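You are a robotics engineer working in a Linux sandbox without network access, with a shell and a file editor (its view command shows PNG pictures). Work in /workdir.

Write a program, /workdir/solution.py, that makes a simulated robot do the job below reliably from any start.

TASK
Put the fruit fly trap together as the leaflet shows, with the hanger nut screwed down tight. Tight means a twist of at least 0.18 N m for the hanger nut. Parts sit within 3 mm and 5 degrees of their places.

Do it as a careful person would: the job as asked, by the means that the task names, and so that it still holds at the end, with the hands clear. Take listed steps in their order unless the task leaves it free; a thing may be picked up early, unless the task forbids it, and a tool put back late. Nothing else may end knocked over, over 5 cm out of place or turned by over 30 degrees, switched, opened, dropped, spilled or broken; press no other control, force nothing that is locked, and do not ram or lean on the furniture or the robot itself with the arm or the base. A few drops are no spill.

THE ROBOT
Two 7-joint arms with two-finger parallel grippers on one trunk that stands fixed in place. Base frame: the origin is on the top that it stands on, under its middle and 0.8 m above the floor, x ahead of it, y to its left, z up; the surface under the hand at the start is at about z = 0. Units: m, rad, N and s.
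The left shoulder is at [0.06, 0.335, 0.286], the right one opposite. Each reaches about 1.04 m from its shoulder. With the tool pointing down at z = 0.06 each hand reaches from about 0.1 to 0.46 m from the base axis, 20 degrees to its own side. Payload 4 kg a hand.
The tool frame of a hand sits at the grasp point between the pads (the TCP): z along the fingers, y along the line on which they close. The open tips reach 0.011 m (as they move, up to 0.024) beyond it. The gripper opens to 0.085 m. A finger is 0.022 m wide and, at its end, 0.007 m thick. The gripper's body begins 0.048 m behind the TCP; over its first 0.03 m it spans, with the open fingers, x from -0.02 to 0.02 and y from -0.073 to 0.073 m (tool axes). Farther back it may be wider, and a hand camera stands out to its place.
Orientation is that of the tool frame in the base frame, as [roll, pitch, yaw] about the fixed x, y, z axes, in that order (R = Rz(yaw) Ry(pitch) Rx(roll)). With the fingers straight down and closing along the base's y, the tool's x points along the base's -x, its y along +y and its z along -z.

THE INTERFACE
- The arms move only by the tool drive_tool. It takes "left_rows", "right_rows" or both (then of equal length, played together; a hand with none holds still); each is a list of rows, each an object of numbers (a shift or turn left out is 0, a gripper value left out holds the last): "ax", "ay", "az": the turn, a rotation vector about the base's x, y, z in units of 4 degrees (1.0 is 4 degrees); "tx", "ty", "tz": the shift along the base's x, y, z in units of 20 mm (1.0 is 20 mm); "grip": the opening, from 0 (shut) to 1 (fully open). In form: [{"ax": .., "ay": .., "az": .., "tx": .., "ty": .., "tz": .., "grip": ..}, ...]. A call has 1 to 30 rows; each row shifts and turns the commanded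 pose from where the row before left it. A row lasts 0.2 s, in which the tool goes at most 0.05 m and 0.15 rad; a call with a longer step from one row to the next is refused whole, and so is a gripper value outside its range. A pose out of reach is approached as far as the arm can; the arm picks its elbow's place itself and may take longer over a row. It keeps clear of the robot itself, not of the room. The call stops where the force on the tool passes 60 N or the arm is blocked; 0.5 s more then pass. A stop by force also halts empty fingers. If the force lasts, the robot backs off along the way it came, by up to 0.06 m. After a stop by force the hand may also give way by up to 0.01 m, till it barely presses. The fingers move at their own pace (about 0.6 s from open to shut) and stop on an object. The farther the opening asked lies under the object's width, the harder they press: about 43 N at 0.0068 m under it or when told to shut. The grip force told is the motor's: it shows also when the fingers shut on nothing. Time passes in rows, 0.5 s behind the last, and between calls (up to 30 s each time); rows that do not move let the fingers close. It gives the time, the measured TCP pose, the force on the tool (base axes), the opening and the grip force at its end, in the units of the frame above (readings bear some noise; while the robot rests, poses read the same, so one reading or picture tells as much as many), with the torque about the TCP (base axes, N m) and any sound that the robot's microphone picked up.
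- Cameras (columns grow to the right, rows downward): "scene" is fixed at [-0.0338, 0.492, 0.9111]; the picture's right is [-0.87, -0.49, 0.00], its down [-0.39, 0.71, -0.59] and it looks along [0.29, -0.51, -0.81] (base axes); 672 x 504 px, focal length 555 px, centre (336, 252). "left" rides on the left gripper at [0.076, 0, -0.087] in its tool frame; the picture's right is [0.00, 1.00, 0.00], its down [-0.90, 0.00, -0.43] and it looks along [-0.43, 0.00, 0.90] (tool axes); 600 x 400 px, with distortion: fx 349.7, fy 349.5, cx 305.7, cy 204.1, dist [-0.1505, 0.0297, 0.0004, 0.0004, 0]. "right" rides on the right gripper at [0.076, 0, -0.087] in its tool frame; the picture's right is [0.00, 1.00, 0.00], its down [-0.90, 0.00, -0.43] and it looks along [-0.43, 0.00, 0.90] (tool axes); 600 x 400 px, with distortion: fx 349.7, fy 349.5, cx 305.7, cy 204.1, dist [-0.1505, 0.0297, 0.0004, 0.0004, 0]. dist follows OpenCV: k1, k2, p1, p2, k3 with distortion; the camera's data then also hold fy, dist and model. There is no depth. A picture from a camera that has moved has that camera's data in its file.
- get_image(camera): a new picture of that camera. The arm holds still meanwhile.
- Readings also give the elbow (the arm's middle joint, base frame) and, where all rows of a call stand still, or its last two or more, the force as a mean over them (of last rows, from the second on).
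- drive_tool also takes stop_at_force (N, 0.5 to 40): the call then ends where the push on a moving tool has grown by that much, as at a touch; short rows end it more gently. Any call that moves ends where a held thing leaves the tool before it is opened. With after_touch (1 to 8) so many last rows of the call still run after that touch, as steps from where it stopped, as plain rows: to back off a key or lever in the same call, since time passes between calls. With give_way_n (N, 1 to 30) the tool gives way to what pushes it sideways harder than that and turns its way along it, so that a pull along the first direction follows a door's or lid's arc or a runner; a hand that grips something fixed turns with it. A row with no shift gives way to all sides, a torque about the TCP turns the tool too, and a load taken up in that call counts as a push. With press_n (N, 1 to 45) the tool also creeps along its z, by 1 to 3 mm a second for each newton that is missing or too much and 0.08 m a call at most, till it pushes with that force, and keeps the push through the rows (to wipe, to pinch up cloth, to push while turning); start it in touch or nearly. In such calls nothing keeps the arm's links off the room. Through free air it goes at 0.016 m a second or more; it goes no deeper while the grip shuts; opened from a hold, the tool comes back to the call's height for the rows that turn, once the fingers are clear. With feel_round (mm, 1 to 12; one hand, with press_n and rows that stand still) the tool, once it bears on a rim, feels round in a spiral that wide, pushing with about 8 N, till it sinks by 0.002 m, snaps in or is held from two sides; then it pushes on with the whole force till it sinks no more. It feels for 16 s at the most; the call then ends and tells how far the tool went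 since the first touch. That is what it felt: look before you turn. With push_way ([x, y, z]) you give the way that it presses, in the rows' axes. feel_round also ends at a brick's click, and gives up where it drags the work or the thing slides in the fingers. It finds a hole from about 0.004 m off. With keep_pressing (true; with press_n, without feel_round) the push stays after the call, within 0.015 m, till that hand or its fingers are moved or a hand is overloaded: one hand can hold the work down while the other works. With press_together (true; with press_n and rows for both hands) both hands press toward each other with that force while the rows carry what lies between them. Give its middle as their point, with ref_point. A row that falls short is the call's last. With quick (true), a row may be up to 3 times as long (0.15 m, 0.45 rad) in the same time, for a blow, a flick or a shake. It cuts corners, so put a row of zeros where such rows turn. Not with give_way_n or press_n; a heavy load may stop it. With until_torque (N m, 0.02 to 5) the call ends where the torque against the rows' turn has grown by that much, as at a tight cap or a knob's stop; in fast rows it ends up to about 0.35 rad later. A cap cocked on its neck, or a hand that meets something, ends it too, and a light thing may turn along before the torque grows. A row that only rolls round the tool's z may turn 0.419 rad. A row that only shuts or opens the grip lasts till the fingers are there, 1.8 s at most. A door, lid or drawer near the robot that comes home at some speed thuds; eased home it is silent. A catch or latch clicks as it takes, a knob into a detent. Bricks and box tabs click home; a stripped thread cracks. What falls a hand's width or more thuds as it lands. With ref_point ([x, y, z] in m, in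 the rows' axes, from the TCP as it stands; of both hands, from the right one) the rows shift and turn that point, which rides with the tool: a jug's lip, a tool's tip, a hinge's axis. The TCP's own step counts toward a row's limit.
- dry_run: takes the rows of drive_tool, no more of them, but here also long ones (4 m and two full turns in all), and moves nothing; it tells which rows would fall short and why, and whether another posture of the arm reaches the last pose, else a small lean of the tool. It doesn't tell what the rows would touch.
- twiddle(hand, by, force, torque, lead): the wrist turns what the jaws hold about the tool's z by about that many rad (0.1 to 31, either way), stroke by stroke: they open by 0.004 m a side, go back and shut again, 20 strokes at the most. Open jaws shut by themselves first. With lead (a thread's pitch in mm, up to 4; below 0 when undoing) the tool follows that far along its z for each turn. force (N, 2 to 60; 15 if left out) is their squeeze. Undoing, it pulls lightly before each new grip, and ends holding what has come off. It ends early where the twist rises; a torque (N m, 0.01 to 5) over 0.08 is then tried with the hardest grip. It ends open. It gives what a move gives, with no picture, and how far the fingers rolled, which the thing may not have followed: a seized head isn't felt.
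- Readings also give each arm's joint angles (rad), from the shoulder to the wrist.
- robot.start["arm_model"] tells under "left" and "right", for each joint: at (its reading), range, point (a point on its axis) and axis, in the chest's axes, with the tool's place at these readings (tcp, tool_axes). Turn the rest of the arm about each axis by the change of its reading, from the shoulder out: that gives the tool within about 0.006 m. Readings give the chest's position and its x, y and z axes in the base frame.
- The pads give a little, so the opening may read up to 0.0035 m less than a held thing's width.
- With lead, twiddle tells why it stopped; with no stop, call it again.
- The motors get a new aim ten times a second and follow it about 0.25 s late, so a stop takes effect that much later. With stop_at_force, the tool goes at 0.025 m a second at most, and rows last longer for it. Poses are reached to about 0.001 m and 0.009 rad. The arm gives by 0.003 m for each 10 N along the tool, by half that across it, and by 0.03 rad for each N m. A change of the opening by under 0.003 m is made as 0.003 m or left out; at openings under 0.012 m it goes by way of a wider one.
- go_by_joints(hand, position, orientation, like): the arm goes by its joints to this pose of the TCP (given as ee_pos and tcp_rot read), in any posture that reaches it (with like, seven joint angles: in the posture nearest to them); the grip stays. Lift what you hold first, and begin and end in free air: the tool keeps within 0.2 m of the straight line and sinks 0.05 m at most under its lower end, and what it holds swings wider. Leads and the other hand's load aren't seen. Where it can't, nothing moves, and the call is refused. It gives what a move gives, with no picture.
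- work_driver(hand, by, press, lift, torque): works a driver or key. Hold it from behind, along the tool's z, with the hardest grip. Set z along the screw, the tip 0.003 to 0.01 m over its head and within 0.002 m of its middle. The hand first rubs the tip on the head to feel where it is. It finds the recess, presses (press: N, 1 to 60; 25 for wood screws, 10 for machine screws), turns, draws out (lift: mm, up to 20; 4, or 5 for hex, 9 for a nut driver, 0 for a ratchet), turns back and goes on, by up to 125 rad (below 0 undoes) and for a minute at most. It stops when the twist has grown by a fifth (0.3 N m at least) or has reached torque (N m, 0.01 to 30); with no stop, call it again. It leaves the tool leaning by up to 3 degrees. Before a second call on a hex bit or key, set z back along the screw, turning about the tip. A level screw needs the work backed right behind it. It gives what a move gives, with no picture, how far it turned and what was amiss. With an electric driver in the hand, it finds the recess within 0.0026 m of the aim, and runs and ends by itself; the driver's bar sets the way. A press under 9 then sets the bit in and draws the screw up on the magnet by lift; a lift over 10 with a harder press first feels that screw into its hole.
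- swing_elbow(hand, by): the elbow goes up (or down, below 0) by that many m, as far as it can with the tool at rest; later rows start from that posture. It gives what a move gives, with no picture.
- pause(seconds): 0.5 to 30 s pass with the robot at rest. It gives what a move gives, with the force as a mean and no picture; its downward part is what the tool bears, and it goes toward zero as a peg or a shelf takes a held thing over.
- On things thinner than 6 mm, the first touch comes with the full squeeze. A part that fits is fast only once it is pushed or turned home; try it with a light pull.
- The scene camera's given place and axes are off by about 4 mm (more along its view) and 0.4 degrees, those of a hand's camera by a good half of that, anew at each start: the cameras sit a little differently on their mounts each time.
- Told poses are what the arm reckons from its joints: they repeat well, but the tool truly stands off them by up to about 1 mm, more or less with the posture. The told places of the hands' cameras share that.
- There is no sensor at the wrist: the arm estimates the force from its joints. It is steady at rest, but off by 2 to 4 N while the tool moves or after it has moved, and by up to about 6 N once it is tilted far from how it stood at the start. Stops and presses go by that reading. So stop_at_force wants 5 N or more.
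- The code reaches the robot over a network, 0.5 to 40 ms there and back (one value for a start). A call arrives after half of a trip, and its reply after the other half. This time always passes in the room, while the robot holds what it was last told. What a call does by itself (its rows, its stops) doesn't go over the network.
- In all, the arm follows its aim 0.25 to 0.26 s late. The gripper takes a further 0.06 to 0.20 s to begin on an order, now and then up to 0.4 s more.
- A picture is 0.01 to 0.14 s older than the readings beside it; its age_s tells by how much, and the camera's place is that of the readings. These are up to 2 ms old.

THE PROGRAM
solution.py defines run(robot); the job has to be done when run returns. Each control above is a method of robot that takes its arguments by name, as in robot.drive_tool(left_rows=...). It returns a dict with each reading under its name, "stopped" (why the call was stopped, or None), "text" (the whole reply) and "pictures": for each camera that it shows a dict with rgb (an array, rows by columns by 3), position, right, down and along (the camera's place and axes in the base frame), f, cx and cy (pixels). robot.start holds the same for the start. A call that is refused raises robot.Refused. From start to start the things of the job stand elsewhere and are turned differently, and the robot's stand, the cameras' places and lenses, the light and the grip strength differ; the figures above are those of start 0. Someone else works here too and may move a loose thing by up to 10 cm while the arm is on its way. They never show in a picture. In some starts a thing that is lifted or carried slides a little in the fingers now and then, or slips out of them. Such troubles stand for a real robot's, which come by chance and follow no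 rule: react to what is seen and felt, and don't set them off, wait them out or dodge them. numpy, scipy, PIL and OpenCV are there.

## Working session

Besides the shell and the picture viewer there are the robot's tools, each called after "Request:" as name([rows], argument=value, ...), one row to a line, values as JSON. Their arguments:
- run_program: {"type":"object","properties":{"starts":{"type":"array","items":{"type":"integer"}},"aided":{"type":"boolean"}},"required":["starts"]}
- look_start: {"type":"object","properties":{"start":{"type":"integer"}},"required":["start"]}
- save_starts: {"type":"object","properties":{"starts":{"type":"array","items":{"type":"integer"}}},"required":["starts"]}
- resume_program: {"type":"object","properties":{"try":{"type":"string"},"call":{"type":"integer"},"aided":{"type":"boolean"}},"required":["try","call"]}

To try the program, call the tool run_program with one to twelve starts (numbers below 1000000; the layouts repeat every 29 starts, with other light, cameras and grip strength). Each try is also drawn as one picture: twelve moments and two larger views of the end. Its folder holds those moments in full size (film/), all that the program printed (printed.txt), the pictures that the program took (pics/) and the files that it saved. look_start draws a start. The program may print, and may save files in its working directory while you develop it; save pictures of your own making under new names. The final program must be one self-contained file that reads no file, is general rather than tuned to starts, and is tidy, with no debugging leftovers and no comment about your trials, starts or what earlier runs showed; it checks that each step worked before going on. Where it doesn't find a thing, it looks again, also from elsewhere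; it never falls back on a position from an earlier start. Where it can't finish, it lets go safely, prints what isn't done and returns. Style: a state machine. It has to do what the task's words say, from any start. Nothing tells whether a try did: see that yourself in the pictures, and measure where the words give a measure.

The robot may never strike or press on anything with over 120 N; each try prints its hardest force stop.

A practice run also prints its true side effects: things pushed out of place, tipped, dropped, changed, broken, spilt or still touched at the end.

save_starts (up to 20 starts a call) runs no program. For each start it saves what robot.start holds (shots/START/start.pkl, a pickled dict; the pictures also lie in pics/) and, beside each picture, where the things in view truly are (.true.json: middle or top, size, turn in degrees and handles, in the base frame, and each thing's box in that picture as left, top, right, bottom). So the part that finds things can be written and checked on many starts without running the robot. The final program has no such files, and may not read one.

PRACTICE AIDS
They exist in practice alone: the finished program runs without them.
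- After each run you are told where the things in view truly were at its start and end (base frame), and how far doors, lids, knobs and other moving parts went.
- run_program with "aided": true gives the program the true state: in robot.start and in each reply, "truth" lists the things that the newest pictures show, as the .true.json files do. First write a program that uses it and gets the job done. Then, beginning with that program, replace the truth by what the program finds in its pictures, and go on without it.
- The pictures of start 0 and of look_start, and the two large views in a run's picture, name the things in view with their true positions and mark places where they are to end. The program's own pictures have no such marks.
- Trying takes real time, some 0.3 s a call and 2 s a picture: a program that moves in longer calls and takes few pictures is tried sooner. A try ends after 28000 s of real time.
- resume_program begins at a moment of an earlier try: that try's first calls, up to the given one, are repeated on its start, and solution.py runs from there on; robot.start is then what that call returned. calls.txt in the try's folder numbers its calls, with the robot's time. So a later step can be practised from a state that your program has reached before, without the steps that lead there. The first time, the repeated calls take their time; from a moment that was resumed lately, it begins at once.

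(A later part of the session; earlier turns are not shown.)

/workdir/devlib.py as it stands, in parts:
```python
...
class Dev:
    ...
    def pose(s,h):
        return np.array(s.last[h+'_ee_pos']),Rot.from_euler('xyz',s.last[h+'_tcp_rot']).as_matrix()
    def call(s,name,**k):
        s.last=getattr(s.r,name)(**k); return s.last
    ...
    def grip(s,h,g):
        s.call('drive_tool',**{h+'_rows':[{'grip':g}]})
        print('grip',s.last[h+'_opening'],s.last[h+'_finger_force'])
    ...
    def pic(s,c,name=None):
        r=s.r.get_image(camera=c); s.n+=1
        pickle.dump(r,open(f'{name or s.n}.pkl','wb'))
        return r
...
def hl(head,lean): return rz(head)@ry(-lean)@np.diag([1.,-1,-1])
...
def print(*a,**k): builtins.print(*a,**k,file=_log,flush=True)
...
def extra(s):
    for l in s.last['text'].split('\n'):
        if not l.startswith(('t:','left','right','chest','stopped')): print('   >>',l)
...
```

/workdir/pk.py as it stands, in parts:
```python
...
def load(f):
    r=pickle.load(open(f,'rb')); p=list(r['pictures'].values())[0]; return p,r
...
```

View /workdir/v/a.png

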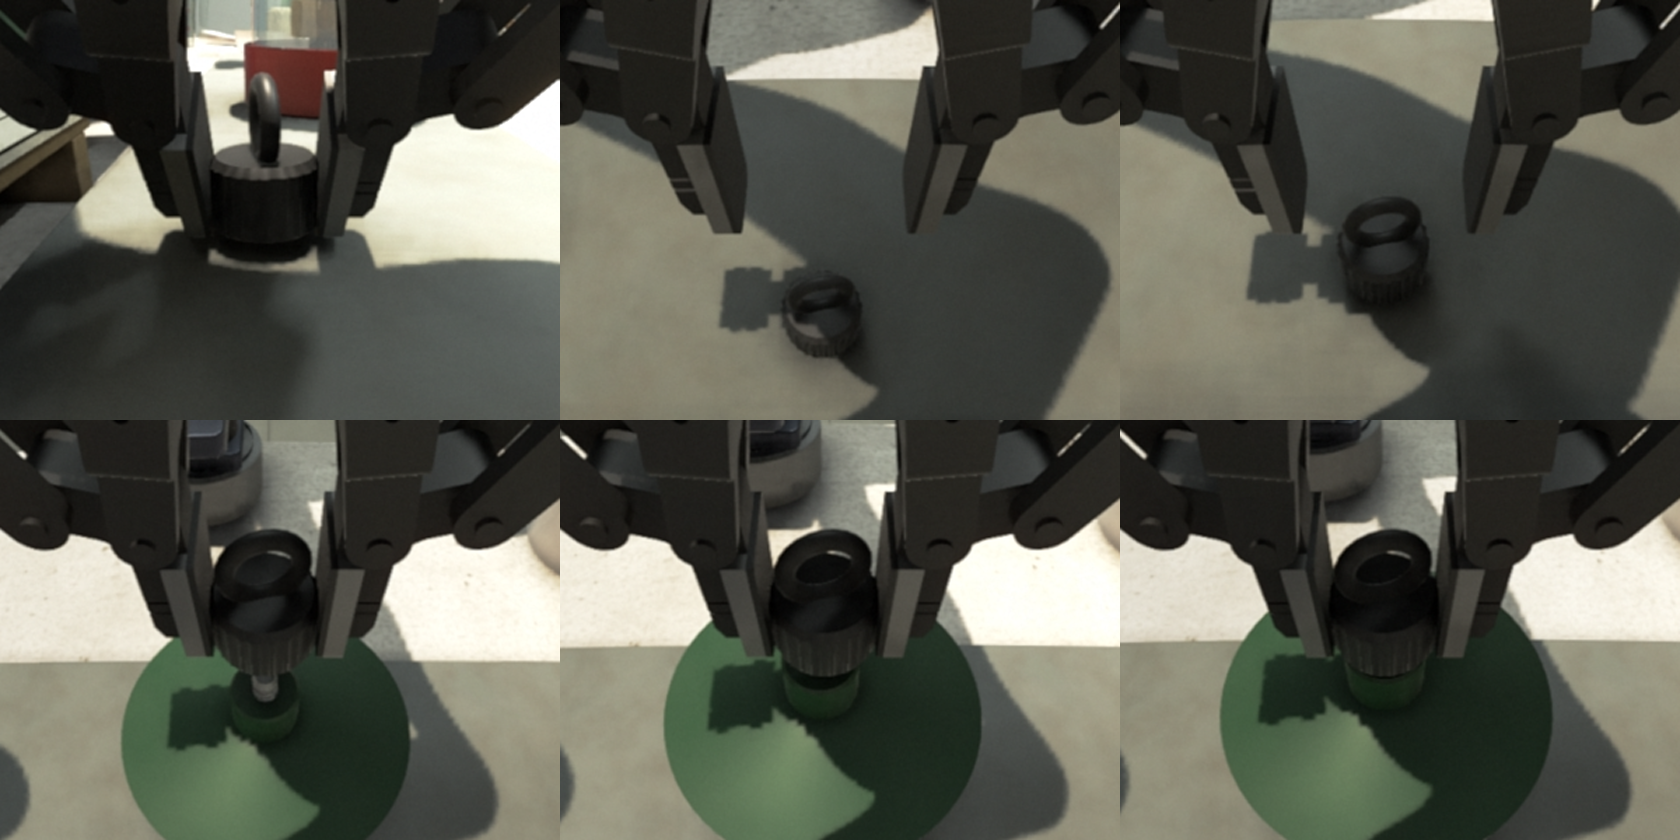

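```bash
cd /workdir; ls; cat devlib.py; cat kin.py; cat solution.py
```

```text
__pycache__
devlib.py
kin.py
mont.py
pics
pk.py
runs
shots
solution.py
start0
tab.py
v
import numpy as np, pickle, math
from scipy.spatial.transform import Rotation as Rot
DOWN=np.diag([-1.,1,-1])
def rz(a): return Rot.from_euler('z',a,degrees=True).as_matrix()
def ry(a): return Rot.from_euler('y',a,degrees=True).as_matrix()
def rx(a): return Rot.from_euler('x',a,degrees=True).as_matrix()
def ori(yaw,tilt):
    # tilt>0: fingers lean forward (away from camera side); camera goes low
    return rz(yaw)@ry(-tilt)@DOWN
class Dev:
    def __init__(s,robot):
        s.r=robot; s.last=robot.start; s.n=0
    def pose(s,h):
        return np.array(s.last[h+'_ee_pos']),Rot.from_euler('xyz',s.last[h+'_tcp_rot']).as_matrix()
    def call(s,name,**k):
        s.last=getattr(s.r,name)(**k); return s.last
    def move(s,h,p,R=None,grip=None,step=0.03,astep=0.12,**k):
        p0,R0=s.pose(h)
        if R is None: R=R0
        d=np.array(p)-p0; w=Rot.from_matrix(R@R0.T).as_rotvec()
        n=max(1,int(math.ceil(max(np.linalg.norm(d)/step,np.linalg.norm(w)/astep))))
        row=dict(zip(['tx','ty','tz'],(d/n/0.02).tolist())); row.update(zip(['ax','ay','az'],(np.degrees(w)/n/4).tolist()))
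        if grip is not None: row['grip']=grip
        while n>0:
            m=min(n,30); n-=m
            s.call('drive_tool',**{h+'_rows':[row]*m},**k)
            if s.last['stopped']: print('STOP',s.last['stopped'][:90]); break
        q,Q=s.pose(h)
        print(h,'at',q,'err mm',np.round((q-p)*1e3,1),'deg',round(np.degrees(Rot.from_matrix(Q@R.T).magnitude()),2),'F',s.last[h+'_contact_force'],'open',s.last[h+'_opening'],s.last[h+'_finger_force'],'j',s.last[h+'_joint angles'])
    def grip(s,h,g):
        s.call('drive_tool',**{h+'_rows':[{'grip':g}]})
        print('grip',s.last[h+'_opening'],s.last[h+'_finger_force'])
    def cam(s,h,target,dist,yaw,elev,**k):
        # camera looks at target from dist; elev = degrees from vertical
        R=ori(yaw,elev-25.5)
        a=R@np.array([-0.4307,0,0.9026])
        c=np.array(target)-a*dist
        s.move(h,c-R@np.array([0.076,0,-0.087]),R,**k)
    def pic(s,c,name=None):
        r=s.r.get_image(camera=c); s.n+=1
        pickle.dump(r,open(f'{name or s.n}.pkl','wb'))
        return r
from kin import Kin
def hl(head,lean): return rz(head)@ry(-lean)@np.diag([1.,-1,-1])
def _go(s,h,p,R,seed=None):
    k=Kin(s.r.start,h); q=np.array(s.last[h+'_joint angles'])
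    best=None
    for sd in ([q] if seed is None else [seed])+[np.array([a,0.3,0,1.9,0,1,b]) for a in (-0.8,0.8) for b in (-1.5,1.5)]:
        qq,e=k.ik(np.array(p),R,sd)
        c=e*1e4+np.abs(qq-q).max()*0.2+(np.abs((qq-k.lim.mean(1))/(k.lim[:,1]-k.lim[:,0])*2)**8).sum()
        if best is None or c<best[0]: best=(c,qq,e)
    t0=s.last['t']
    s.call('go_by_joints',hand=h,position=[float(x) for x in p],orientation=Rot.from_matrix(R).as_euler('xyz').tolist(),like=best[1].tolist())
    a,Q=s.pose(h)
    print('go',h,'dt',round(s.last['t']-t0,1),'err',np.round((a-p)*1e3,1),round(np.degrees(Rot.from_matrix(Q@R.T).magnitude()),2),'got',s.last[h+'_joint angles'],s.last['stopped'])
Dev.go=_go
def _truth(s,name,cam='scene'):
    r=s.r.get_image(camera=cam)
    for t in r['truth']:
        if name in t['name']: print('  truth',t['name'],t['centre'],'yaw',t.get('yaw'),'tilt',t.get('tilt'),t.get('foot_top_z'))
    return r
Dev.truth=_truth
import builtins
_log=open('log.txt','a')
def print(*a,**k): builtins.print(*a,**k,file=_log,flush=True)
def _mv(s,h,p,R=None,grip=None,step=0.03,astep=0.12,quiet=True,**k):
    if not hasattr(s,'cmd'): s.cmd={}
    p0,R0=s.cmd.get(h) or s.pose(h)
    if R is None: R=R0
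    d=np.array(p)-p0; w=Rot.from_matrix(R@R0.T).as_rotvec()
    n=max(1,int(math.ceil(max(np.linalg.norm(d)/step,np.linalg.norm(w)/astep))))
    row=dict(zip(['tx','ty','tz'],(d/n/0.02).tolist())); row.update(zip(['ax','ay','az'],(np.degrees(w)/n/4).tolist()))
    if grip is not None: row['grip']=grip
    s.cmd[h]=(np.array(p),R)
    while n>0:
        m=min(n,30); n-=m
        s.call('drive_tool',**{h+'_rows':[row]*m},**k)
        if s.last['stopped']: print('STOP',s.last['stopped'][:90]); s.cmd[h]=s.pose(h); quiet=False; break
    q,Q=s.pose(h)
    if not quiet or np.linalg.norm(q-p)>0.0015: print(h,'at',q,'err mm',np.round((q-p)*1e3,1),'deg',round(np.degrees(Rot.from_matrix(Q@R.T).magnitude()),2),'F',s.last[h+'_contact_force'],'open',s.last[h+'_opening'],s.last[h+'_joint angles'])
    extra(s)
def extra(s):
    for l in s.last['text'].split('\n'):
        if not l.startswith(('t:','left','right','chest','stopped')): print('   >>',l)
Dev.mv=_mv
def _gj(s,h,p,R,**k):
    if not hasattr(s,'cmd'): s.cmd={}
    s.go(h,p,R,**k); s.cmd[h]=(np.array(p),R)
Dev.gj=_gj
def up(z): return np.array([0,0,z])
def _where(s,name,cam='scene'):
    r=s.r.get_image(camera=cam)
    return {t['name']:t for t in r['truth']}.get(name)
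Dev.where=_where
def _pick(s,h,g,R,G,w,name):
    p=np.array(g)-R@G
    s.gj(h,p+up(0.12),R); s.mv(h,p+up(0.04),R,grip=w/0.085); s.pic(h,name+'_pre')
    s.mv(h,p,R,step=0.005,stop_at_force=6); s.grip(h,0); print('F',s.last[h+'_contact_force'])
    s.mv(h,p+up(0.19),R); s.pic(h,name+'_held')
Dev.pick=_pick
def _thread(s,h,R,G,below,zend,name,w,off=(0,0)):
    b=np.array((s.where('trap base',h) or s.where('trap base') or {'centre':[0.285,0.055,0]})['centre'])+[off[0],off[1],0]; b[2]=0.172+below+0.005
    p=b-R@G
    s.gj(h,p+up(0.02),R); s.mv(h,p,R); s.pic(h,name+'_over')
    s.mv(h,p-up(0.02),R,step=0.002,stop_at_force=6,quiet=False)
    if not s.last['stopped']:
        b[2]=zend; s.mv(h,b-R@G,R,step=0.005,stop_at_force=6,quiet=False)
    s.pic(h,name+'_down'); s.truth(name,h)
    s.grip(h,w/0.085); extra(s)
    q=s.cmd[h][0]; s.mv(h,q+up(0.2-q[2]+0.03),R); s.truth(name,h); s.truth('trap base',h); s.pic(h,name+'_done')
Dev.thread=_thread
def _held(s,h,name):
    t=s.where(name,h); p,R=s.pose(h); G=R.T@(np.array(t['centre'])-p); print('held',name,np.round(G,4),t['tilt']); return G
Dev.held=_held
import numpy as np, math
from scipy.spatial.transform import Rotation as Rot
def rot(axis,a):
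    x,y,z=axis; c,s=math.cos(a),math.sin(a); t=1-c
    return np.array([[t*x*x+c,t*x*y-s*z,t*x*z+s*y],[t*x*y+s*z,t*y*y+c,t*y*z-s*x],[t*x*z-s*y,t*y*z+s*x,t*z*z+c]])
class Kin:
    def __init__(s,start,h):
        m=start['arm_model'][h]; c=np.array(start['chest position'])
        s.q0=np.array(m['at']); s.lim=np.array(m['range']); s.P=np.array(m['point'])+c
        s.A=np.array(m['axis']); s.A/=np.linalg.norm(s.A,axis=1)[:,None]
        s.t=np.array(m['tcp'])+c; s.R=np.array(m['tool_axes']).T
    def fk(s,q):
        R=np.eye(3); t=np.zeros(3); P=[];A=[]
        for i in range(7):
            p=R@s.P[i]+t; P.append(p); A.append(R@s.A[i])
            R=R@rot(s.A[i],q[i]-s.q0[i]); t=p-R@s.P[i]
        return R@s.t+t,R@s.R,np.array(P),np.array(A)
    def ik(s,p,Rt,q,it=100):
        q=np.array(q,float); mid=s.lim.mean(1); half=(s.lim[:,1]-s.lim[:,0])/2
        for k in range(it):
            t,R,P,A=s.fk(q)
            e=np.r_[p-t,0.3*Rot.from_matrix(Rt@R.T).as_rotvec()]
            J=np.r_[np.cross(A,t-P).T,0.3*A.T]
            Ji=J.T@np.linalg.inv(J@J.T+1e-4*np.eye(6))
            dq=Ji@e
            if k<it-15:
                u=(q-mid)/half
                g=-0.5*u**7; g[:3]+=0.5*np.cross(A[:3],P[3]-P[:3])[:,2]
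                dq+=(np.eye(7)-np.linalg.pinv(J)@J)@g
            n=np.abs(dq).max()
            if n>0.3: dq*=0.3/n
            q=np.clip(q+dq,s.lim[:,0]+0.03,s.lim[:,1]-0.03)
        return q,np.linalg.norm(e)
import sys; sys.path.insert(0,'/workdir')
from devlib import *
def run(robot):
    d=Dev(robot); h='left'
    G=np.array([0,0,0.015])
    d.mv(h,[0.3,0.25,0.25],hl(-90,0)); d.mv(h,[0.3,0.25,0.25],hl(0,0)); d.mv(h,[0.3,0.25,0.25],hl(90,0))
    R=hl(90,-35); c=np.array([0.32,0.25,0.015+0.0095]); p=c-R@G
    d.mv(h,p+up(0.08),R); d.pic(h,'nut3'); d.mv(h,p+up(0.01)); d.truth('nut',h); d.mv(h,p-up(0.001),step=0.002,stop_at_force=6,quiet=False); d.truth('nut',h); d.pic(h,'nut4'); d.grip(h,0.5); d.mv(h,p+up(0.1)); 
    d.mv(h,[0.31,0.25,0.1],hl(0,0)); d.pic(h,'nut5')
    c=np.array(d.where('hanger nut',h)['centre']); print(c)
    R=hl(0,0); p=np.r_[c[:2],0.015+0.003+0.0242]
    d.mv(h,p+up(0.03),R); d.pic(h,'nut6'); d.mv(h,p,step=0.005,stop_at_force=6); d.grip(h,0); d.mv(h,p+up(0.2)); G=d.held(h,'hanger nut'); d.pic(h,'nut7')
    b=np.array([0.285,0.055,0.172+0.0185+0.004])
    d.mv(h,b-R@G+up(0.02),R); d.pic(h,'nut8'); d.mv(h,b-R@G); d.pic(h,'nut9')
    d.mv(h,b-R@G-up(0.016),step=0.001,stop_at_force=5,quiet=False); d.truth('nut',h); d.pic(h,'nut10'); print(d.last['text'])
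```

```bash
cd /workdir; cat > solution.py <<'E'
import sys; sys.path.insert(0,'/workdir')
from devlib import *
def run(robot):
    d=Dev(robot); h='left'
    print(robot.start['text'])
    d.truth('nut',h); d.truth('base',h)
    for i in range(4):
        r=d.call('twiddle',hand=h,by=12.0,force=15,torque=0.25,lead=1.25)
        print(r['text']); d.truth('nut',h); d.truth('base',h); d.pic(h,'tw%d'%i)
        if r['stopped']: break
E
tail -5 runs/017_start14/calls.txt
```

```text
177 262.0 s drive_tool
178 262.0 s get_image
179 265.0 s drive_tool
180 265.0 s get_image
181 265.0 s get_image
```

Request:
resume_program(try="017_start14", call=181, aided=true)

```text
start 14: the program ran to its end; ended at 487 s after 18 calls; force stops 0; side effects: none; picture: runs/018_start14/film.png
truly, at the start (base frame, m): strainer disc middle [0.285, -0.195, 0.027], turned -90.0 degrees; lure holder middle [0.33, -0.288, 0.025], turned -90.0 degrees; lure ring middle [0.158, -0.268, 0.015], turned -90.0 degrees; trap sleeve middle [0.285, 0.183, 0.049], turned -90.0 degrees; entry plate middle [0.278, -0.082, 0.031], turned -73.0 degrees; rain shield middle [0.295, 0.318, 0.033], turned -90.0 degrees; hanger nut middle [0.267, 0.423, 0.029], turned 133.0 degrees; pouch top middle [0.519, -0.057, 0.127]; trap leaflet middle [0.483, 0.274, 0.167], turned -91.0 degrees; mycorrhizae pouch middle [0.459, -0.022, 0.054], turned -121.0 degrees; sack top middle [0.704, -0.195, 0.332]; worm castings sack middle [0.643, -0.171, 0.106], turned -125.0 degrees; measuring spoon middle [0.51, 0.106, 0.004], turned -25.0 degrees; trap leaflet stand middle [0.478, 0.275, 0.017], turned -90.0 degrees; trap base middle [0.285, 0.055, 0.094], turned -90.0 degrees; trap work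 board middle [0.285, 0.055, 0.008], turned -90.0 degrees
truly, at the end (base frame, m): strainer disc middle [0.291, 0.058, 0.043], turned 93.0 degrees; lure holder middle [0.291, 0.058, 0.065], turned 123.0 degrees; lure ring middle [0.291, 0.058, 0.074], turned -1.0 degrees; trap sleeve middle [0.291, 0.058, 0.079], turned -22.0 degrees; entry plate middle [0.291, 0.058, 0.123], turned 67.0 degrees; rain shield middle [0.291, 0.058, 0.143], turned -64.0 degrees; hanger nut middle [0.291, 0.059, 0.18], turned -127.0 degrees; trap base middle [0.291, 0.059, 0.094], turned 33.0 degrees; trap work board middle [0.285, 0.055, 0.008], turned -90.0 degrees; mycorrhizae pouch middle [0.459, -0.022, 0.054], turned -121.0 degrees; pouch top middle [0.519, -0.057, 0.127]; trap leaflet middle [0.483, 0.274, 0.167], turned -91.0 degrees; potting scoop middle [0.335, -0.42, 0.021], turned -28.0 degrees; trap leaflet stand middle [0.478, 0.275, 0.017], turned -90.0 degrees; sack top middle [0.704, -0.195, 0.332]; worm castings sack middle [0.643, -0.171, 0.106], turned -125.0 degrees
```

```bash
cd /workdir; cat runs/018_start14/log.txt | grep -v '^right\|^chest'; cat runs/018_start14/calls.txt | tail -20
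```

```text
taken
  truth hanger nut [0.285, 0.056, 0.187] yaw 102.0 tilt 0 [0.168, 0.206]
  truth trap base [0.285, 0.056, 0.094] yaw -90.0 tilt 0 [0.015, 0.172]
t: 313.1
left_ee_pos: [0.2855, 0.0558, 0.1933]
left_tcp_rot: [3.127, 0.002, -2.579]
left_contact_force: [0.3, 1.6, -0.2]
left_mean force: [0.32, 1.53, -0.12]
left_torque: [-0.13, -0.16, 0.0]
left_opening: 0.0417
left_finger_force: 0.1
left_joint angles: [-1.503, -0.449, -2.03, 1.934, -0.454, 1.056, 2.25]
left_elbow: [0.0331, 0.1442, 0.663]
fingers rolled: 12.008
strokes: 5
  truth hanger nut [0.285, 0.056, 0.185] yaw 135.0 tilt 0 [0.166, 0.203]
  truth trap base [0.285, 0.056, 0.094] yaw -91.0 tilt 0 [0.015, 0.172]
t: 371.1
left_ee_pos: [0.2876, 0.0558, 0.1931]
left_tcp_rot: [3.127, 0.014, -2.012]
left_contact_force: [0.1, 1.1, -1.0]
left_mean force: [0.17, 1.12, -1.43]
left_torque: [-0.09, -0.01, -0.11]
left_opening: 0.0417
left_finger_force: 0.1
left_joint angles: [-1.463, -0.501, -1.939, 1.925, -0.511, 1.096, 1.747]
left_elbow: [0.024, 0.126, 0.6519]
fingers rolled: 12.008
strokes: 5
  truth hanger nut [0.286, 0.053, 0.183] yaw 168.0 tilt 0 [0.164, 0.201]
  truth trap base [0.286, 0.053, 0.094] yaw 156.0 tilt 0 [0.015, 0.172]
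t: 428.6
left_ee_pos: [0.2899, 0.0571, 0.1951]
left_tcp_rot: [3.13, 0.023, -1.45]
left_contact_force: [-0.2, 2.0, -1.1]
left_mean force: [-0.21, 1.96, -1.62]
left_torque: [-0.33, -0.07, 0.06]
left_opening: 0.0417
left_finger_force: 0.0
left_joint angles: [-1.428, -0.576, -1.817, 1.913, -0.597, 1.171, 1.288]
left_elbow: [0.0132, 0.1001, 0.6351]
fingers rolled: 12.008
strokes: 5
  truth hanger nut [0.292, 0.059, 0.181] yaw -160.0 tilt 0 [0.162, 0.2]
  truth trap base [0.292, 0.059, 0.094] yaw -14.0 tilt 0 [0.015, 0.172]
t: 486.7
left_ee_pos: [0.2923, 0.0586, 0.1935]
left_tcp_rot: [3.131, 0.026, -0.892]
left_contact_force: [-0.7, 1.0, 0.3]
left_mean force: [-0.52, 1.29, 0.37]
left_torque: [-0.11, -0.29, 0.12]
left_opening: 0.0417
left_finger_force: 0.1
left_joint angles: [-1.403, -0.709, -1.644, 1.911, -0.733, 1.293, 0.894]
left_elbow: [0.0008, 0.0568, 0.6009]
fingers rolled: 12.008
strokes: 6
  truth hanger nut [0.291, 0.059, 0.18] yaw -127.0 tilt 0 [0.161, 0.198]
  truth trap base [0.291, 0.059, 0.094] yaw 33.0 tilt 0 [0.015, 0.172]
180 264.7 s get_image
181 264.7 s get_image
182 264.7 s get_image
183 264.7 s get_image
184 313.1 s twiddle
185 313.1 s get_image
186 313.1 s get_image
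187 313.1 s get_image
188 371.1 s twiddle
189 371.1 s get_image
190 371.1 s get_image
191 371.1 s get_image
192 428.6 s twiddle
193 428.6 s get_image
194 428.6 s get_image
195 428.6 s get_image
196 486.7 s twiddle
197 486.7 s get_image
198 486.7 s get_image
199 486.8 s get_image
```

View /workdir/runs/018_start14/film.png

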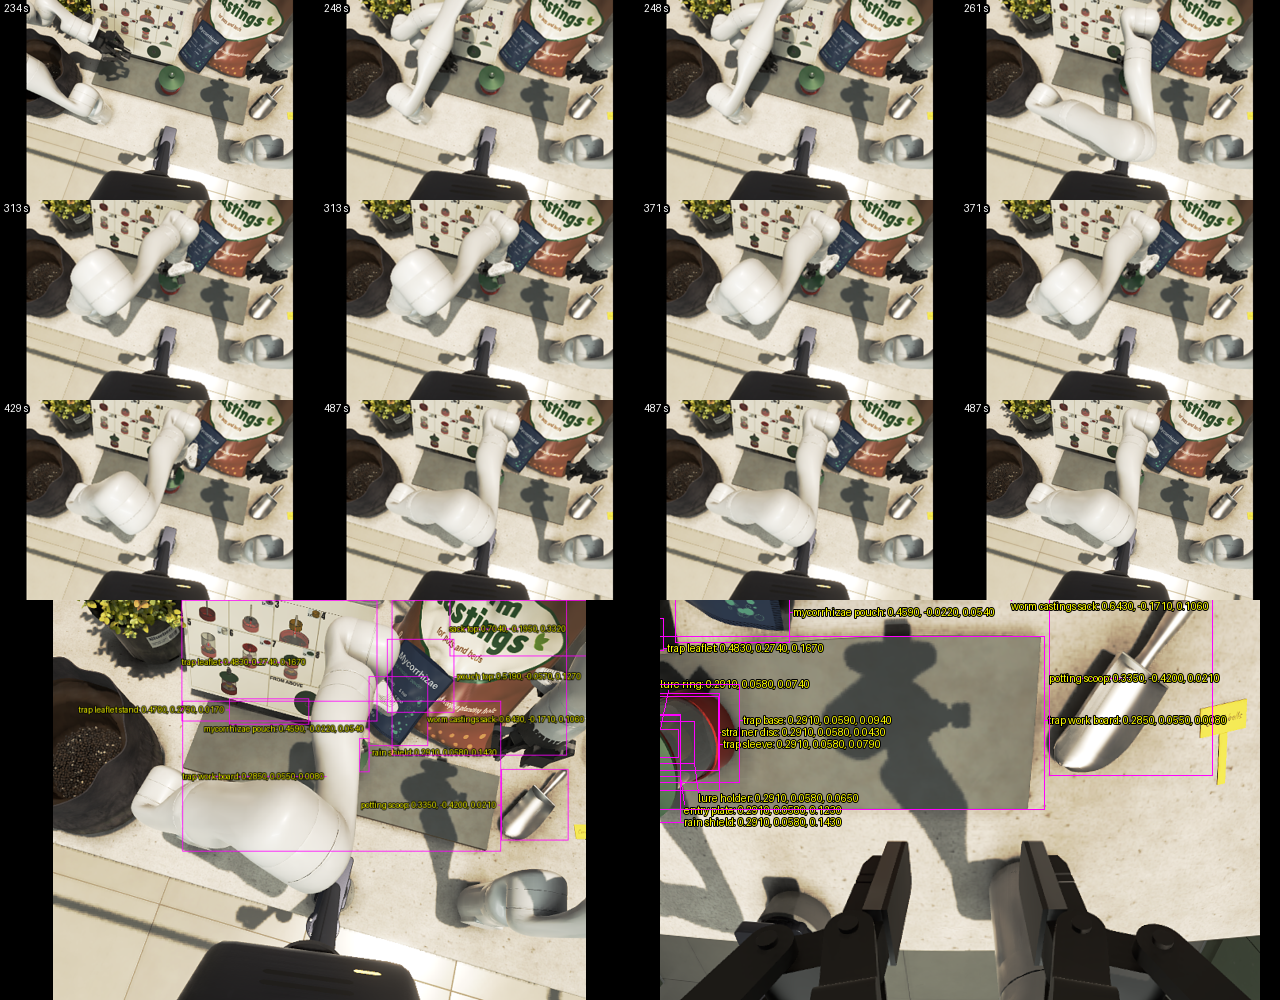

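```bash
cd /workdir
cat > solution.py <<'E'
import sys; sys.path.insert(0,'/workdir')
from devlib import *
def run(robot):
    d=Dev(robot); h='left'
    d.call('pause',seconds=0.5)
    def st(tag):
        T={t['name']:t for t in robot.get_image(camera='right')['truth']}
        T.update({t['name']:t for t in robot.get_image(camera='left')['truth']})
        n,b=T.get('hanger nut'),T.get('trap base'); r=d.last
        print(tag,'t',r['t'],'p',r[h+'_ee_pos'],'q7',r[h+'_joint angles'][6],'F',r[h+'_contact_force'],'T',r[h+'_torque'],'open',r[h+'_opening'],'| nut',n and (n['centre'],n['yaw'],n['tilt']),'base',b and (b['centre'],b['yaw'],b['tilt']),r['stopped'])
        extra(d)
        return n
    n=st('s')
    c=np.array(n['centre']); c[2]=0.1865
    p,R=d.pose(h); hd=np.degrees(np.arctan2(R[1,0],R[0,0])); print(hd)
    d.mv(h,[c[0],c[1],p[2]],hl(hd,0)); d.mv(h,c,hl(hd+120,0)); st('back')
    d.grip(h,0); st('grip')
    for i in range(22):
        d.call('drive_tool',left_rows=[{'az':-1.5}]*2+[{}]*2,press_n=20)
        st('turn%d'%i)
        if d.last['stopped']: break
    print(d.last['text'])
E
```

```text
(no output)
```

Request:
resume_program(try="018_start14", call=199, aided=true)

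```text
start 14: the program ran to its end; ended at 523 s after 76 calls; force stops 0; side effects: trap roof is still touched; trap nut is still touched; picture: runs/019_start14/film.png
truly, at the start (base frame, m): strainer disc middle [0.285, -0.195, 0.027], turned -90.0 degrees; lure holder middle [0.33, -0.288, 0.025], turned -90.0 degrees; lure ring middle [0.158, -0.268, 0.015], turned -90.0 degrees; trap sleeve middle [0.285, 0.183, 0.049], turned -90.0 degrees; entry plate middle [0.278, -0.082, 0.031], turned -73.0 degrees; rain shield middle [0.295, 0.318, 0.033], turned -90.0 degrees; hanger nut middle [0.267, 0.423, 0.029], turned 133.0 degrees; pouch top middle [0.519, -0.057, 0.127]; trap leaflet middle [0.483, 0.274, 0.167], turned -91.0 degrees; mycorrhizae pouch middle [0.459, -0.022, 0.054], turned -121.0 degrees; sack top middle [0.704, -0.195, 0.332]; worm castings sack middle [0.643, -0.171, 0.106], turned -125.0 degrees; measuring spoon middle [0.51, 0.106, 0.004], turned -25.0 degrees; trap leaflet stand middle [0.478, 0.275, 0.017], turned -90.0 degrees; trap base middle [0.285, 0.055, 0.094], turned -90.0 degrees; trap work board middle [0.285, 0.055, 0.008], turned -90.0 degrees
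truly, at the end (base frame, m): strainer disc middle [0.297, 0.057, 0.043], turned 32.0 degrees; lure holder middle [0.297, 0.057, 0.065], turned 62.0 degrees; lure ring middle [0.296, 0.056, 0.074], turned -62.0 degrees; trap sleeve middle [0.296, 0.056, 0.079], turned -83.0 degrees; entry plate middle [0.296, 0.056, 0.123], turned 5.0 degrees; rain shield middle [0.297, 0.057, 0.143], turned -125.0 degrees; hanger nut middle [0.297, 0.056, 0.179], turned 91.0 degrees; trap base middle [0.297, 0.056, 0.093], turned -28.0 degrees; trap work board middle [0.285, 0.055, 0.008], turned -90.0 degrees; mycorrhizae pouch middle [0.459, -0.022, 0.054], turned -121.0 degrees; pouch top middle [0.519, -0.057, 0.127]; trap leaflet middle [0.483, 0.274, 0.167], turned -91.0 degrees; trap leaflet stand middle [0.478, 0.275, 0.017], turned -90.0 degrees; potting scoop middle [0.335, -0.42, 0.021], turned -28.0 degrees; sack top middle [0.704, -0.195, 0.332]; worm castings sack middle [0.643, -0.171, 0.106], turned -125.0 degrees
```

```bash
cd /workdir; cat runs/019_start14/log.txt | grep -v '^right\|^chest'
```

```text
s t 487.8 p [0.2924, 0.0584, 0.1937] q7 0.894 F [-0.6, 1.1, 0.4] T [-0.11, -0.29, 0.12] open 0.0417 | nut ([0.291, 0.059, 0.18], -127.0, 0) base ([0.291, 0.059, 0.094], 33.0, 0) None
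-51.10783532566943
back t 492.6 p [0.2916, 0.0591, 0.186] q7 -0.866 F [-0.1, 1.7, -0.5] T [-0.12, -0.16, 0.02] open 0.0417 | nut ([0.291, 0.059, 0.18], -127.0, 0) base ([0.291, 0.059, 0.094], 33.0, 0) None
grip 0.0275 36.7
grip t 493.8 p [0.2915, 0.059, 0.1863] q7 -0.867 F [1.0, 1.8, 0.0] T [-0.23, -0.19, -0.12] open 0.0275 | nut ([0.291, 0.059, 0.18], -127.0, 0) base ([0.291, 0.059, 0.094], 33.0, 0) None
turn0 t 495.1 p [0.2918, 0.0588, 0.1858] q7 -0.684 F [-2.4, 4.6, 17.9] T [-0.28, -0.17, 0.26] open 0.0275 | nut ([0.291, 0.058, 0.18], -138.0, 0) base ([0.291, 0.059, 0.093], 30.0, 0) None
turn1 t 496.4 p [0.2917, 0.0587, 0.1853] q7 -0.504 F [-2.4, 1.9, 19.5] T [-0.23, -0.08, 0.26] open 0.0272 | nut ([0.291, 0.059, 0.18], -148.0, 0) base ([0.291, 0.059, 0.093], 30.0, 0) None
turn2 t 497.8 p [0.2919, 0.0591, 0.184] q7 -0.325 F [0.0, 1.6, 18.1] T [-0.29, 0.09, 0.31] open 0.0275 | nut ([0.291, 0.059, 0.18], -155.0, 0) base ([0.291, 0.059, 0.093], 30.0, 0) None
turn3 t 499.1 p [0.2924, 0.0588, 0.1813] q7 -0.14 F [-0.6, 1.5, 16.7] T [-0.13, 0.02, -0.1] open 0.0281 | nut ([0.291, 0.059, 0.18], -155.0, 0) base ([0.291, 0.059, 0.093], 29.0, 0) None
turn4 t 500.4 p [0.2929, 0.0587, 0.1789] q7 0.031 F [1.4, 0.6, 19.3] T [0.16, 0.19, 0.23] open 0.0272 | nut ([0.291, 0.059, 0.18], -156.0, 0) base ([0.291, 0.059, 0.093], 29.0, 0) None
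turn5 t 501.8 p [0.2929, 0.0585, 0.1776] q7 0.213 F [0.1, 1.3, 19.4] T [0.05, -0.18, 0.28] open 0.0275 | nut ([0.291, 0.059, 0.18], -160.0, 0) base ([0.291, 0.059, 0.093], 29.0, 0) None
turn6 t 503.1 p [0.293, 0.0584, 0.1746] q7 0.394 F [-1.6, 0.9, 18.7] T [0.01, -0.2, 0.21] open 0.0275 | nut ([0.291, 0.059, 0.18], -160.0, 0) base ([0.291, 0.059, 0.093], 29.0, 0) None
turn7 t 504.5 p [0.2929, 0.0582, 0.1723] q7 0.569 F [-2.9, 2.6, 18.8] T [-0.15, -0.24, 0.39] open 0.0272 | nut ([0.291, 0.059, 0.18], -161.0, 0) base ([0.291, 0.059, 0.093], 28.0, 0) None
turn8 t 505.8 p [0.2929, 0.0581, 0.1702] q7 0.744 F [-1.1, -0.5, 18.9] T [-0.13, 0.1, 0.26] open 0.0275 | nut ([0.291, 0.059, 0.18], -161.0, 0) base ([0.291, 0.059, 0.093], 28.0, 0) None
turn9 t 507.1 p [0.2926, 0.058, 0.1676] q7 0.929 F [-0.5, 0.9, 19.0] T [-0.21, 0.06, 0.15] open 0.0272 | nut ([0.291, 0.059, 0.18], -161.0, 0) base ([0.291, 0.059, 0.093], 28.0, 0) None
turn10 t 508.5 p [0.2926, 0.0578, 0.1657] q7 1.094 F [-1.5, -1.0, 17.2] T [0.01, -0.14, 0.45] open 0.0272 | nut ([0.291, 0.059, 0.18], -162.0, 0) base ([0.291, 0.059, 0.093], 28.0, 0) None
turn11 t 509.8 p [0.2922, 0.0576, 0.1647] q7 1.272 F [-1.1, -1.1, 19.3] T [0.04, -0.05, 0.25] open 0.0275 | nut ([0.291, 0.059, 0.18], -169.0, 0) base ([0.291, 0.059, 0.093], 27.0, 0) None
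turn12 t 511.2 p [0.292, 0.0573, 0.1645] q7 1.438 F [-1.8, -0.2, 20.0] T [-0.2, 0.26, 0.36] open 0.0275 | nut ([0.292, 0.059, 0.18], -179.0, 0) base ([0.291, 0.059, 0.093], 27.0, 0) None
turn13 t 512.5 p [0.2919, 0.0572, 0.1645] q7 1.602 F [-2.0, 0.9, 19.8] T [-0.31, 0.3, 0.36] open 0.0275 | nut ([0.292, 0.059, 0.179], 172.0, 0) base ([0.292, 0.059, 0.093], 27.0, 0) None
turn14 t 513.8 p [0.2914, 0.0572, 0.1644] q7 1.777 F [-3.4, -0.7, 19.0] T [-0.26, 0.02, 0.22] open 0.0272 | nut ([0.292, 0.06, 0.179], 165.0, 0) base ([0.292, 0.06, 0.093], 25.0, 0) None
turn15 t 515.2 p [0.2914, 0.058, 0.1641] q7 1.943 F [-2.5, 0.8, 20.1] T [-0.12, 0.19, 0.33] open 0.0272 | nut ([0.293, 0.061, 0.179], 157.0, 0) base ([0.293, 0.061, 0.093], 23.0, 0) None
turn16 t 516.5 p [0.2922, 0.0575, 0.1642] q7 2.114 F [-2.5, 0.3, 19.9] T [0.14, 0.04, 0.39] open 0.0269 | nut ([0.295, 0.06, 0.179], 148.0, 0) base ([0.295, 0.06, 0.093], 15.0, 0) None
turn17 t 517.8 p [0.293, 0.0575, 0.1642] q7 2.285 F [-1.3, 0.8, 22.3] T [0.21, 0.07, 0.32] open 0.0269 | nut ([0.296, 0.06, 0.179], 137.0, 0) base ([0.296, 0.06, 0.093], 6.0, 0) None
turn18 t 519.2 p [0.2923, 0.0578, 0.1642] q7 2.459 F [-3.1, 0.8, 20.5] T [0.01, 0.03, 0.35] open 0.0269 | nut ([0.296, 0.059, 0.179], 126.0, 0) base ([0.296, 0.059, 0.093], -3.0, 0) None
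turn19 t 520.5 p [0.2917, 0.0572, 0.1642] q7 2.634 F [-2.7, 1.5, 19.7] T [0.07, -0.11, 0.45] open 0.0269 | nut ([0.296, 0.058, 0.179], 114.0, 0) base ([0.296, 0.058, 0.093], -13.0, 0) None
turn20 t 521.8 p [0.293, 0.0582, 0.1643] q7 2.812 F [-2.6, 3.9, 19.1] T [-0.1, -0.05, 0.37] open 0.0269 | nut ([0.297, 0.058, 0.179], 102.0, 0) base ([0.297, 0.058, 0.093], -22.0, 0) None
turn21 t 523.2 p [0.2933, 0.0575, 0.1641] q7 2.991 F [-0.5, 2.5, 18.8] T [-0.16, -0.15, 0.24] open 0.0269 | nut ([0.297, 0.056, 0.179], 91.0, 0) base ([0.297, 0.056, 0.093], -28.0, 0) None
t: 523.2
left_ee_pos: [0.2933, 0.0575, 0.1641]
left_tcp_rot: [-3.14, 0.0, 2.897]
left_contact_force: [-0.5, 2.5, 18.8]
left_mean force: [-0.57, 2.24, 18.35]
left_torque: [-0.16, -0.15, 0.24]
left_opening: 0.0269
left_finger_force: 36.5
left_joint angles: [-1.724, -0.407, -2.32, 1.991, -0.38, 0.902, 2.991]
left_elbow: [0.07, 0.1591, 0.6701]
left joints allow a turn about the tool's z of: [0.349, -6.283]
```

```bash
cd /workdir; cat pk.py mont.py; ls runs/017_start14 runs/005_start14 | head -70; python3 - <<'E'
import pickle,cv2,numpy as np
def im(f):
    r=pickle.load(open(f,'rb')); p=list(r['pictures'].values())[0]; return p['rgb'][:,:,::-1]
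fs=['runs/017_start14/nut%d.pkl'%i for i in (5,6,7,9)]+['runs/005_start14/nut_a.pkl','runs/005_start14/nut_b.pkl']
ims=[im(f) for f in fs]
g=lambda a:(255*(a/255.)**0.6).astype(np.uint8)
cv2.imwrite('v/a.png',np.vstack([np.hstack([g(i) for i in ims[k:k+2]]) for k in (0,2,4)]))
E
```

```text
import pickle,cv2,numpy as np
def load(f):
    r=pickle.load(open(f,'rb')); p=list(r['pictures'].values())[0]; return p,r
def img(f,flip=True):
    p,_=load(f); i=p['rgb'][:,:,::-1]
    return (i[::-1,::-1] if flip else i).copy()
import sys,cv2,numpy as np
def mont(files,out,cols=2,scale=1.0):
    ims=[cv2.imread(f) if isinstance(f,str) else f for f in files]
    ims=[cv2.resize(i,None,fx=scale,fy=scale,interpolation=cv2.INTER_CUBIC if scale>1 else cv2.INTER_AREA) for i in ims]
    h=max(i.shape[0] for i in ims);w=max(i.shape[1] for i in ims)
    rows=(len(ims)+cols-1)//cols
    M=np.zeros((rows*h,cols*w,3),np.uint8)
    for k,i in enumerate(ims):
        M[k//cols*h:k//cols*h+i.shape[0],k%cols*w:k%cols*w+i.shape[1]]=i
    cv2.imwrite(out,M)
if __name__=='__main__':
    mont(sys.argv[4:],sys.argv[1],int(sys.argv[2]),float(sys.argv[3]))
runs/005_start14:
base_a.pkl
calls.txt
disc_a.pkl
disc_b.pkl
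film
film.png
holder_a.pkl
holder_b.pkl
nut_a.pkl
nut_b.pkl
pics
plate_a.pkl
plate_b.pkl
printed.txt
ring_a.pkl
rod_a.pkl
rod_b.pkl
shield_a.pkl
shield_b.pkl
sleeve_a.pkl
sleeve_b.pkl
solution.py

runs/017_start14:
calls.txt
film
film.png
log.txt
nut10.pkl
nut3.pkl
nut4.pkl
nut5.pkl
nut6.pkl
nut7.pkl
nut8.pkl
nut9.pkl
pics
printed.txt
solution.py
```

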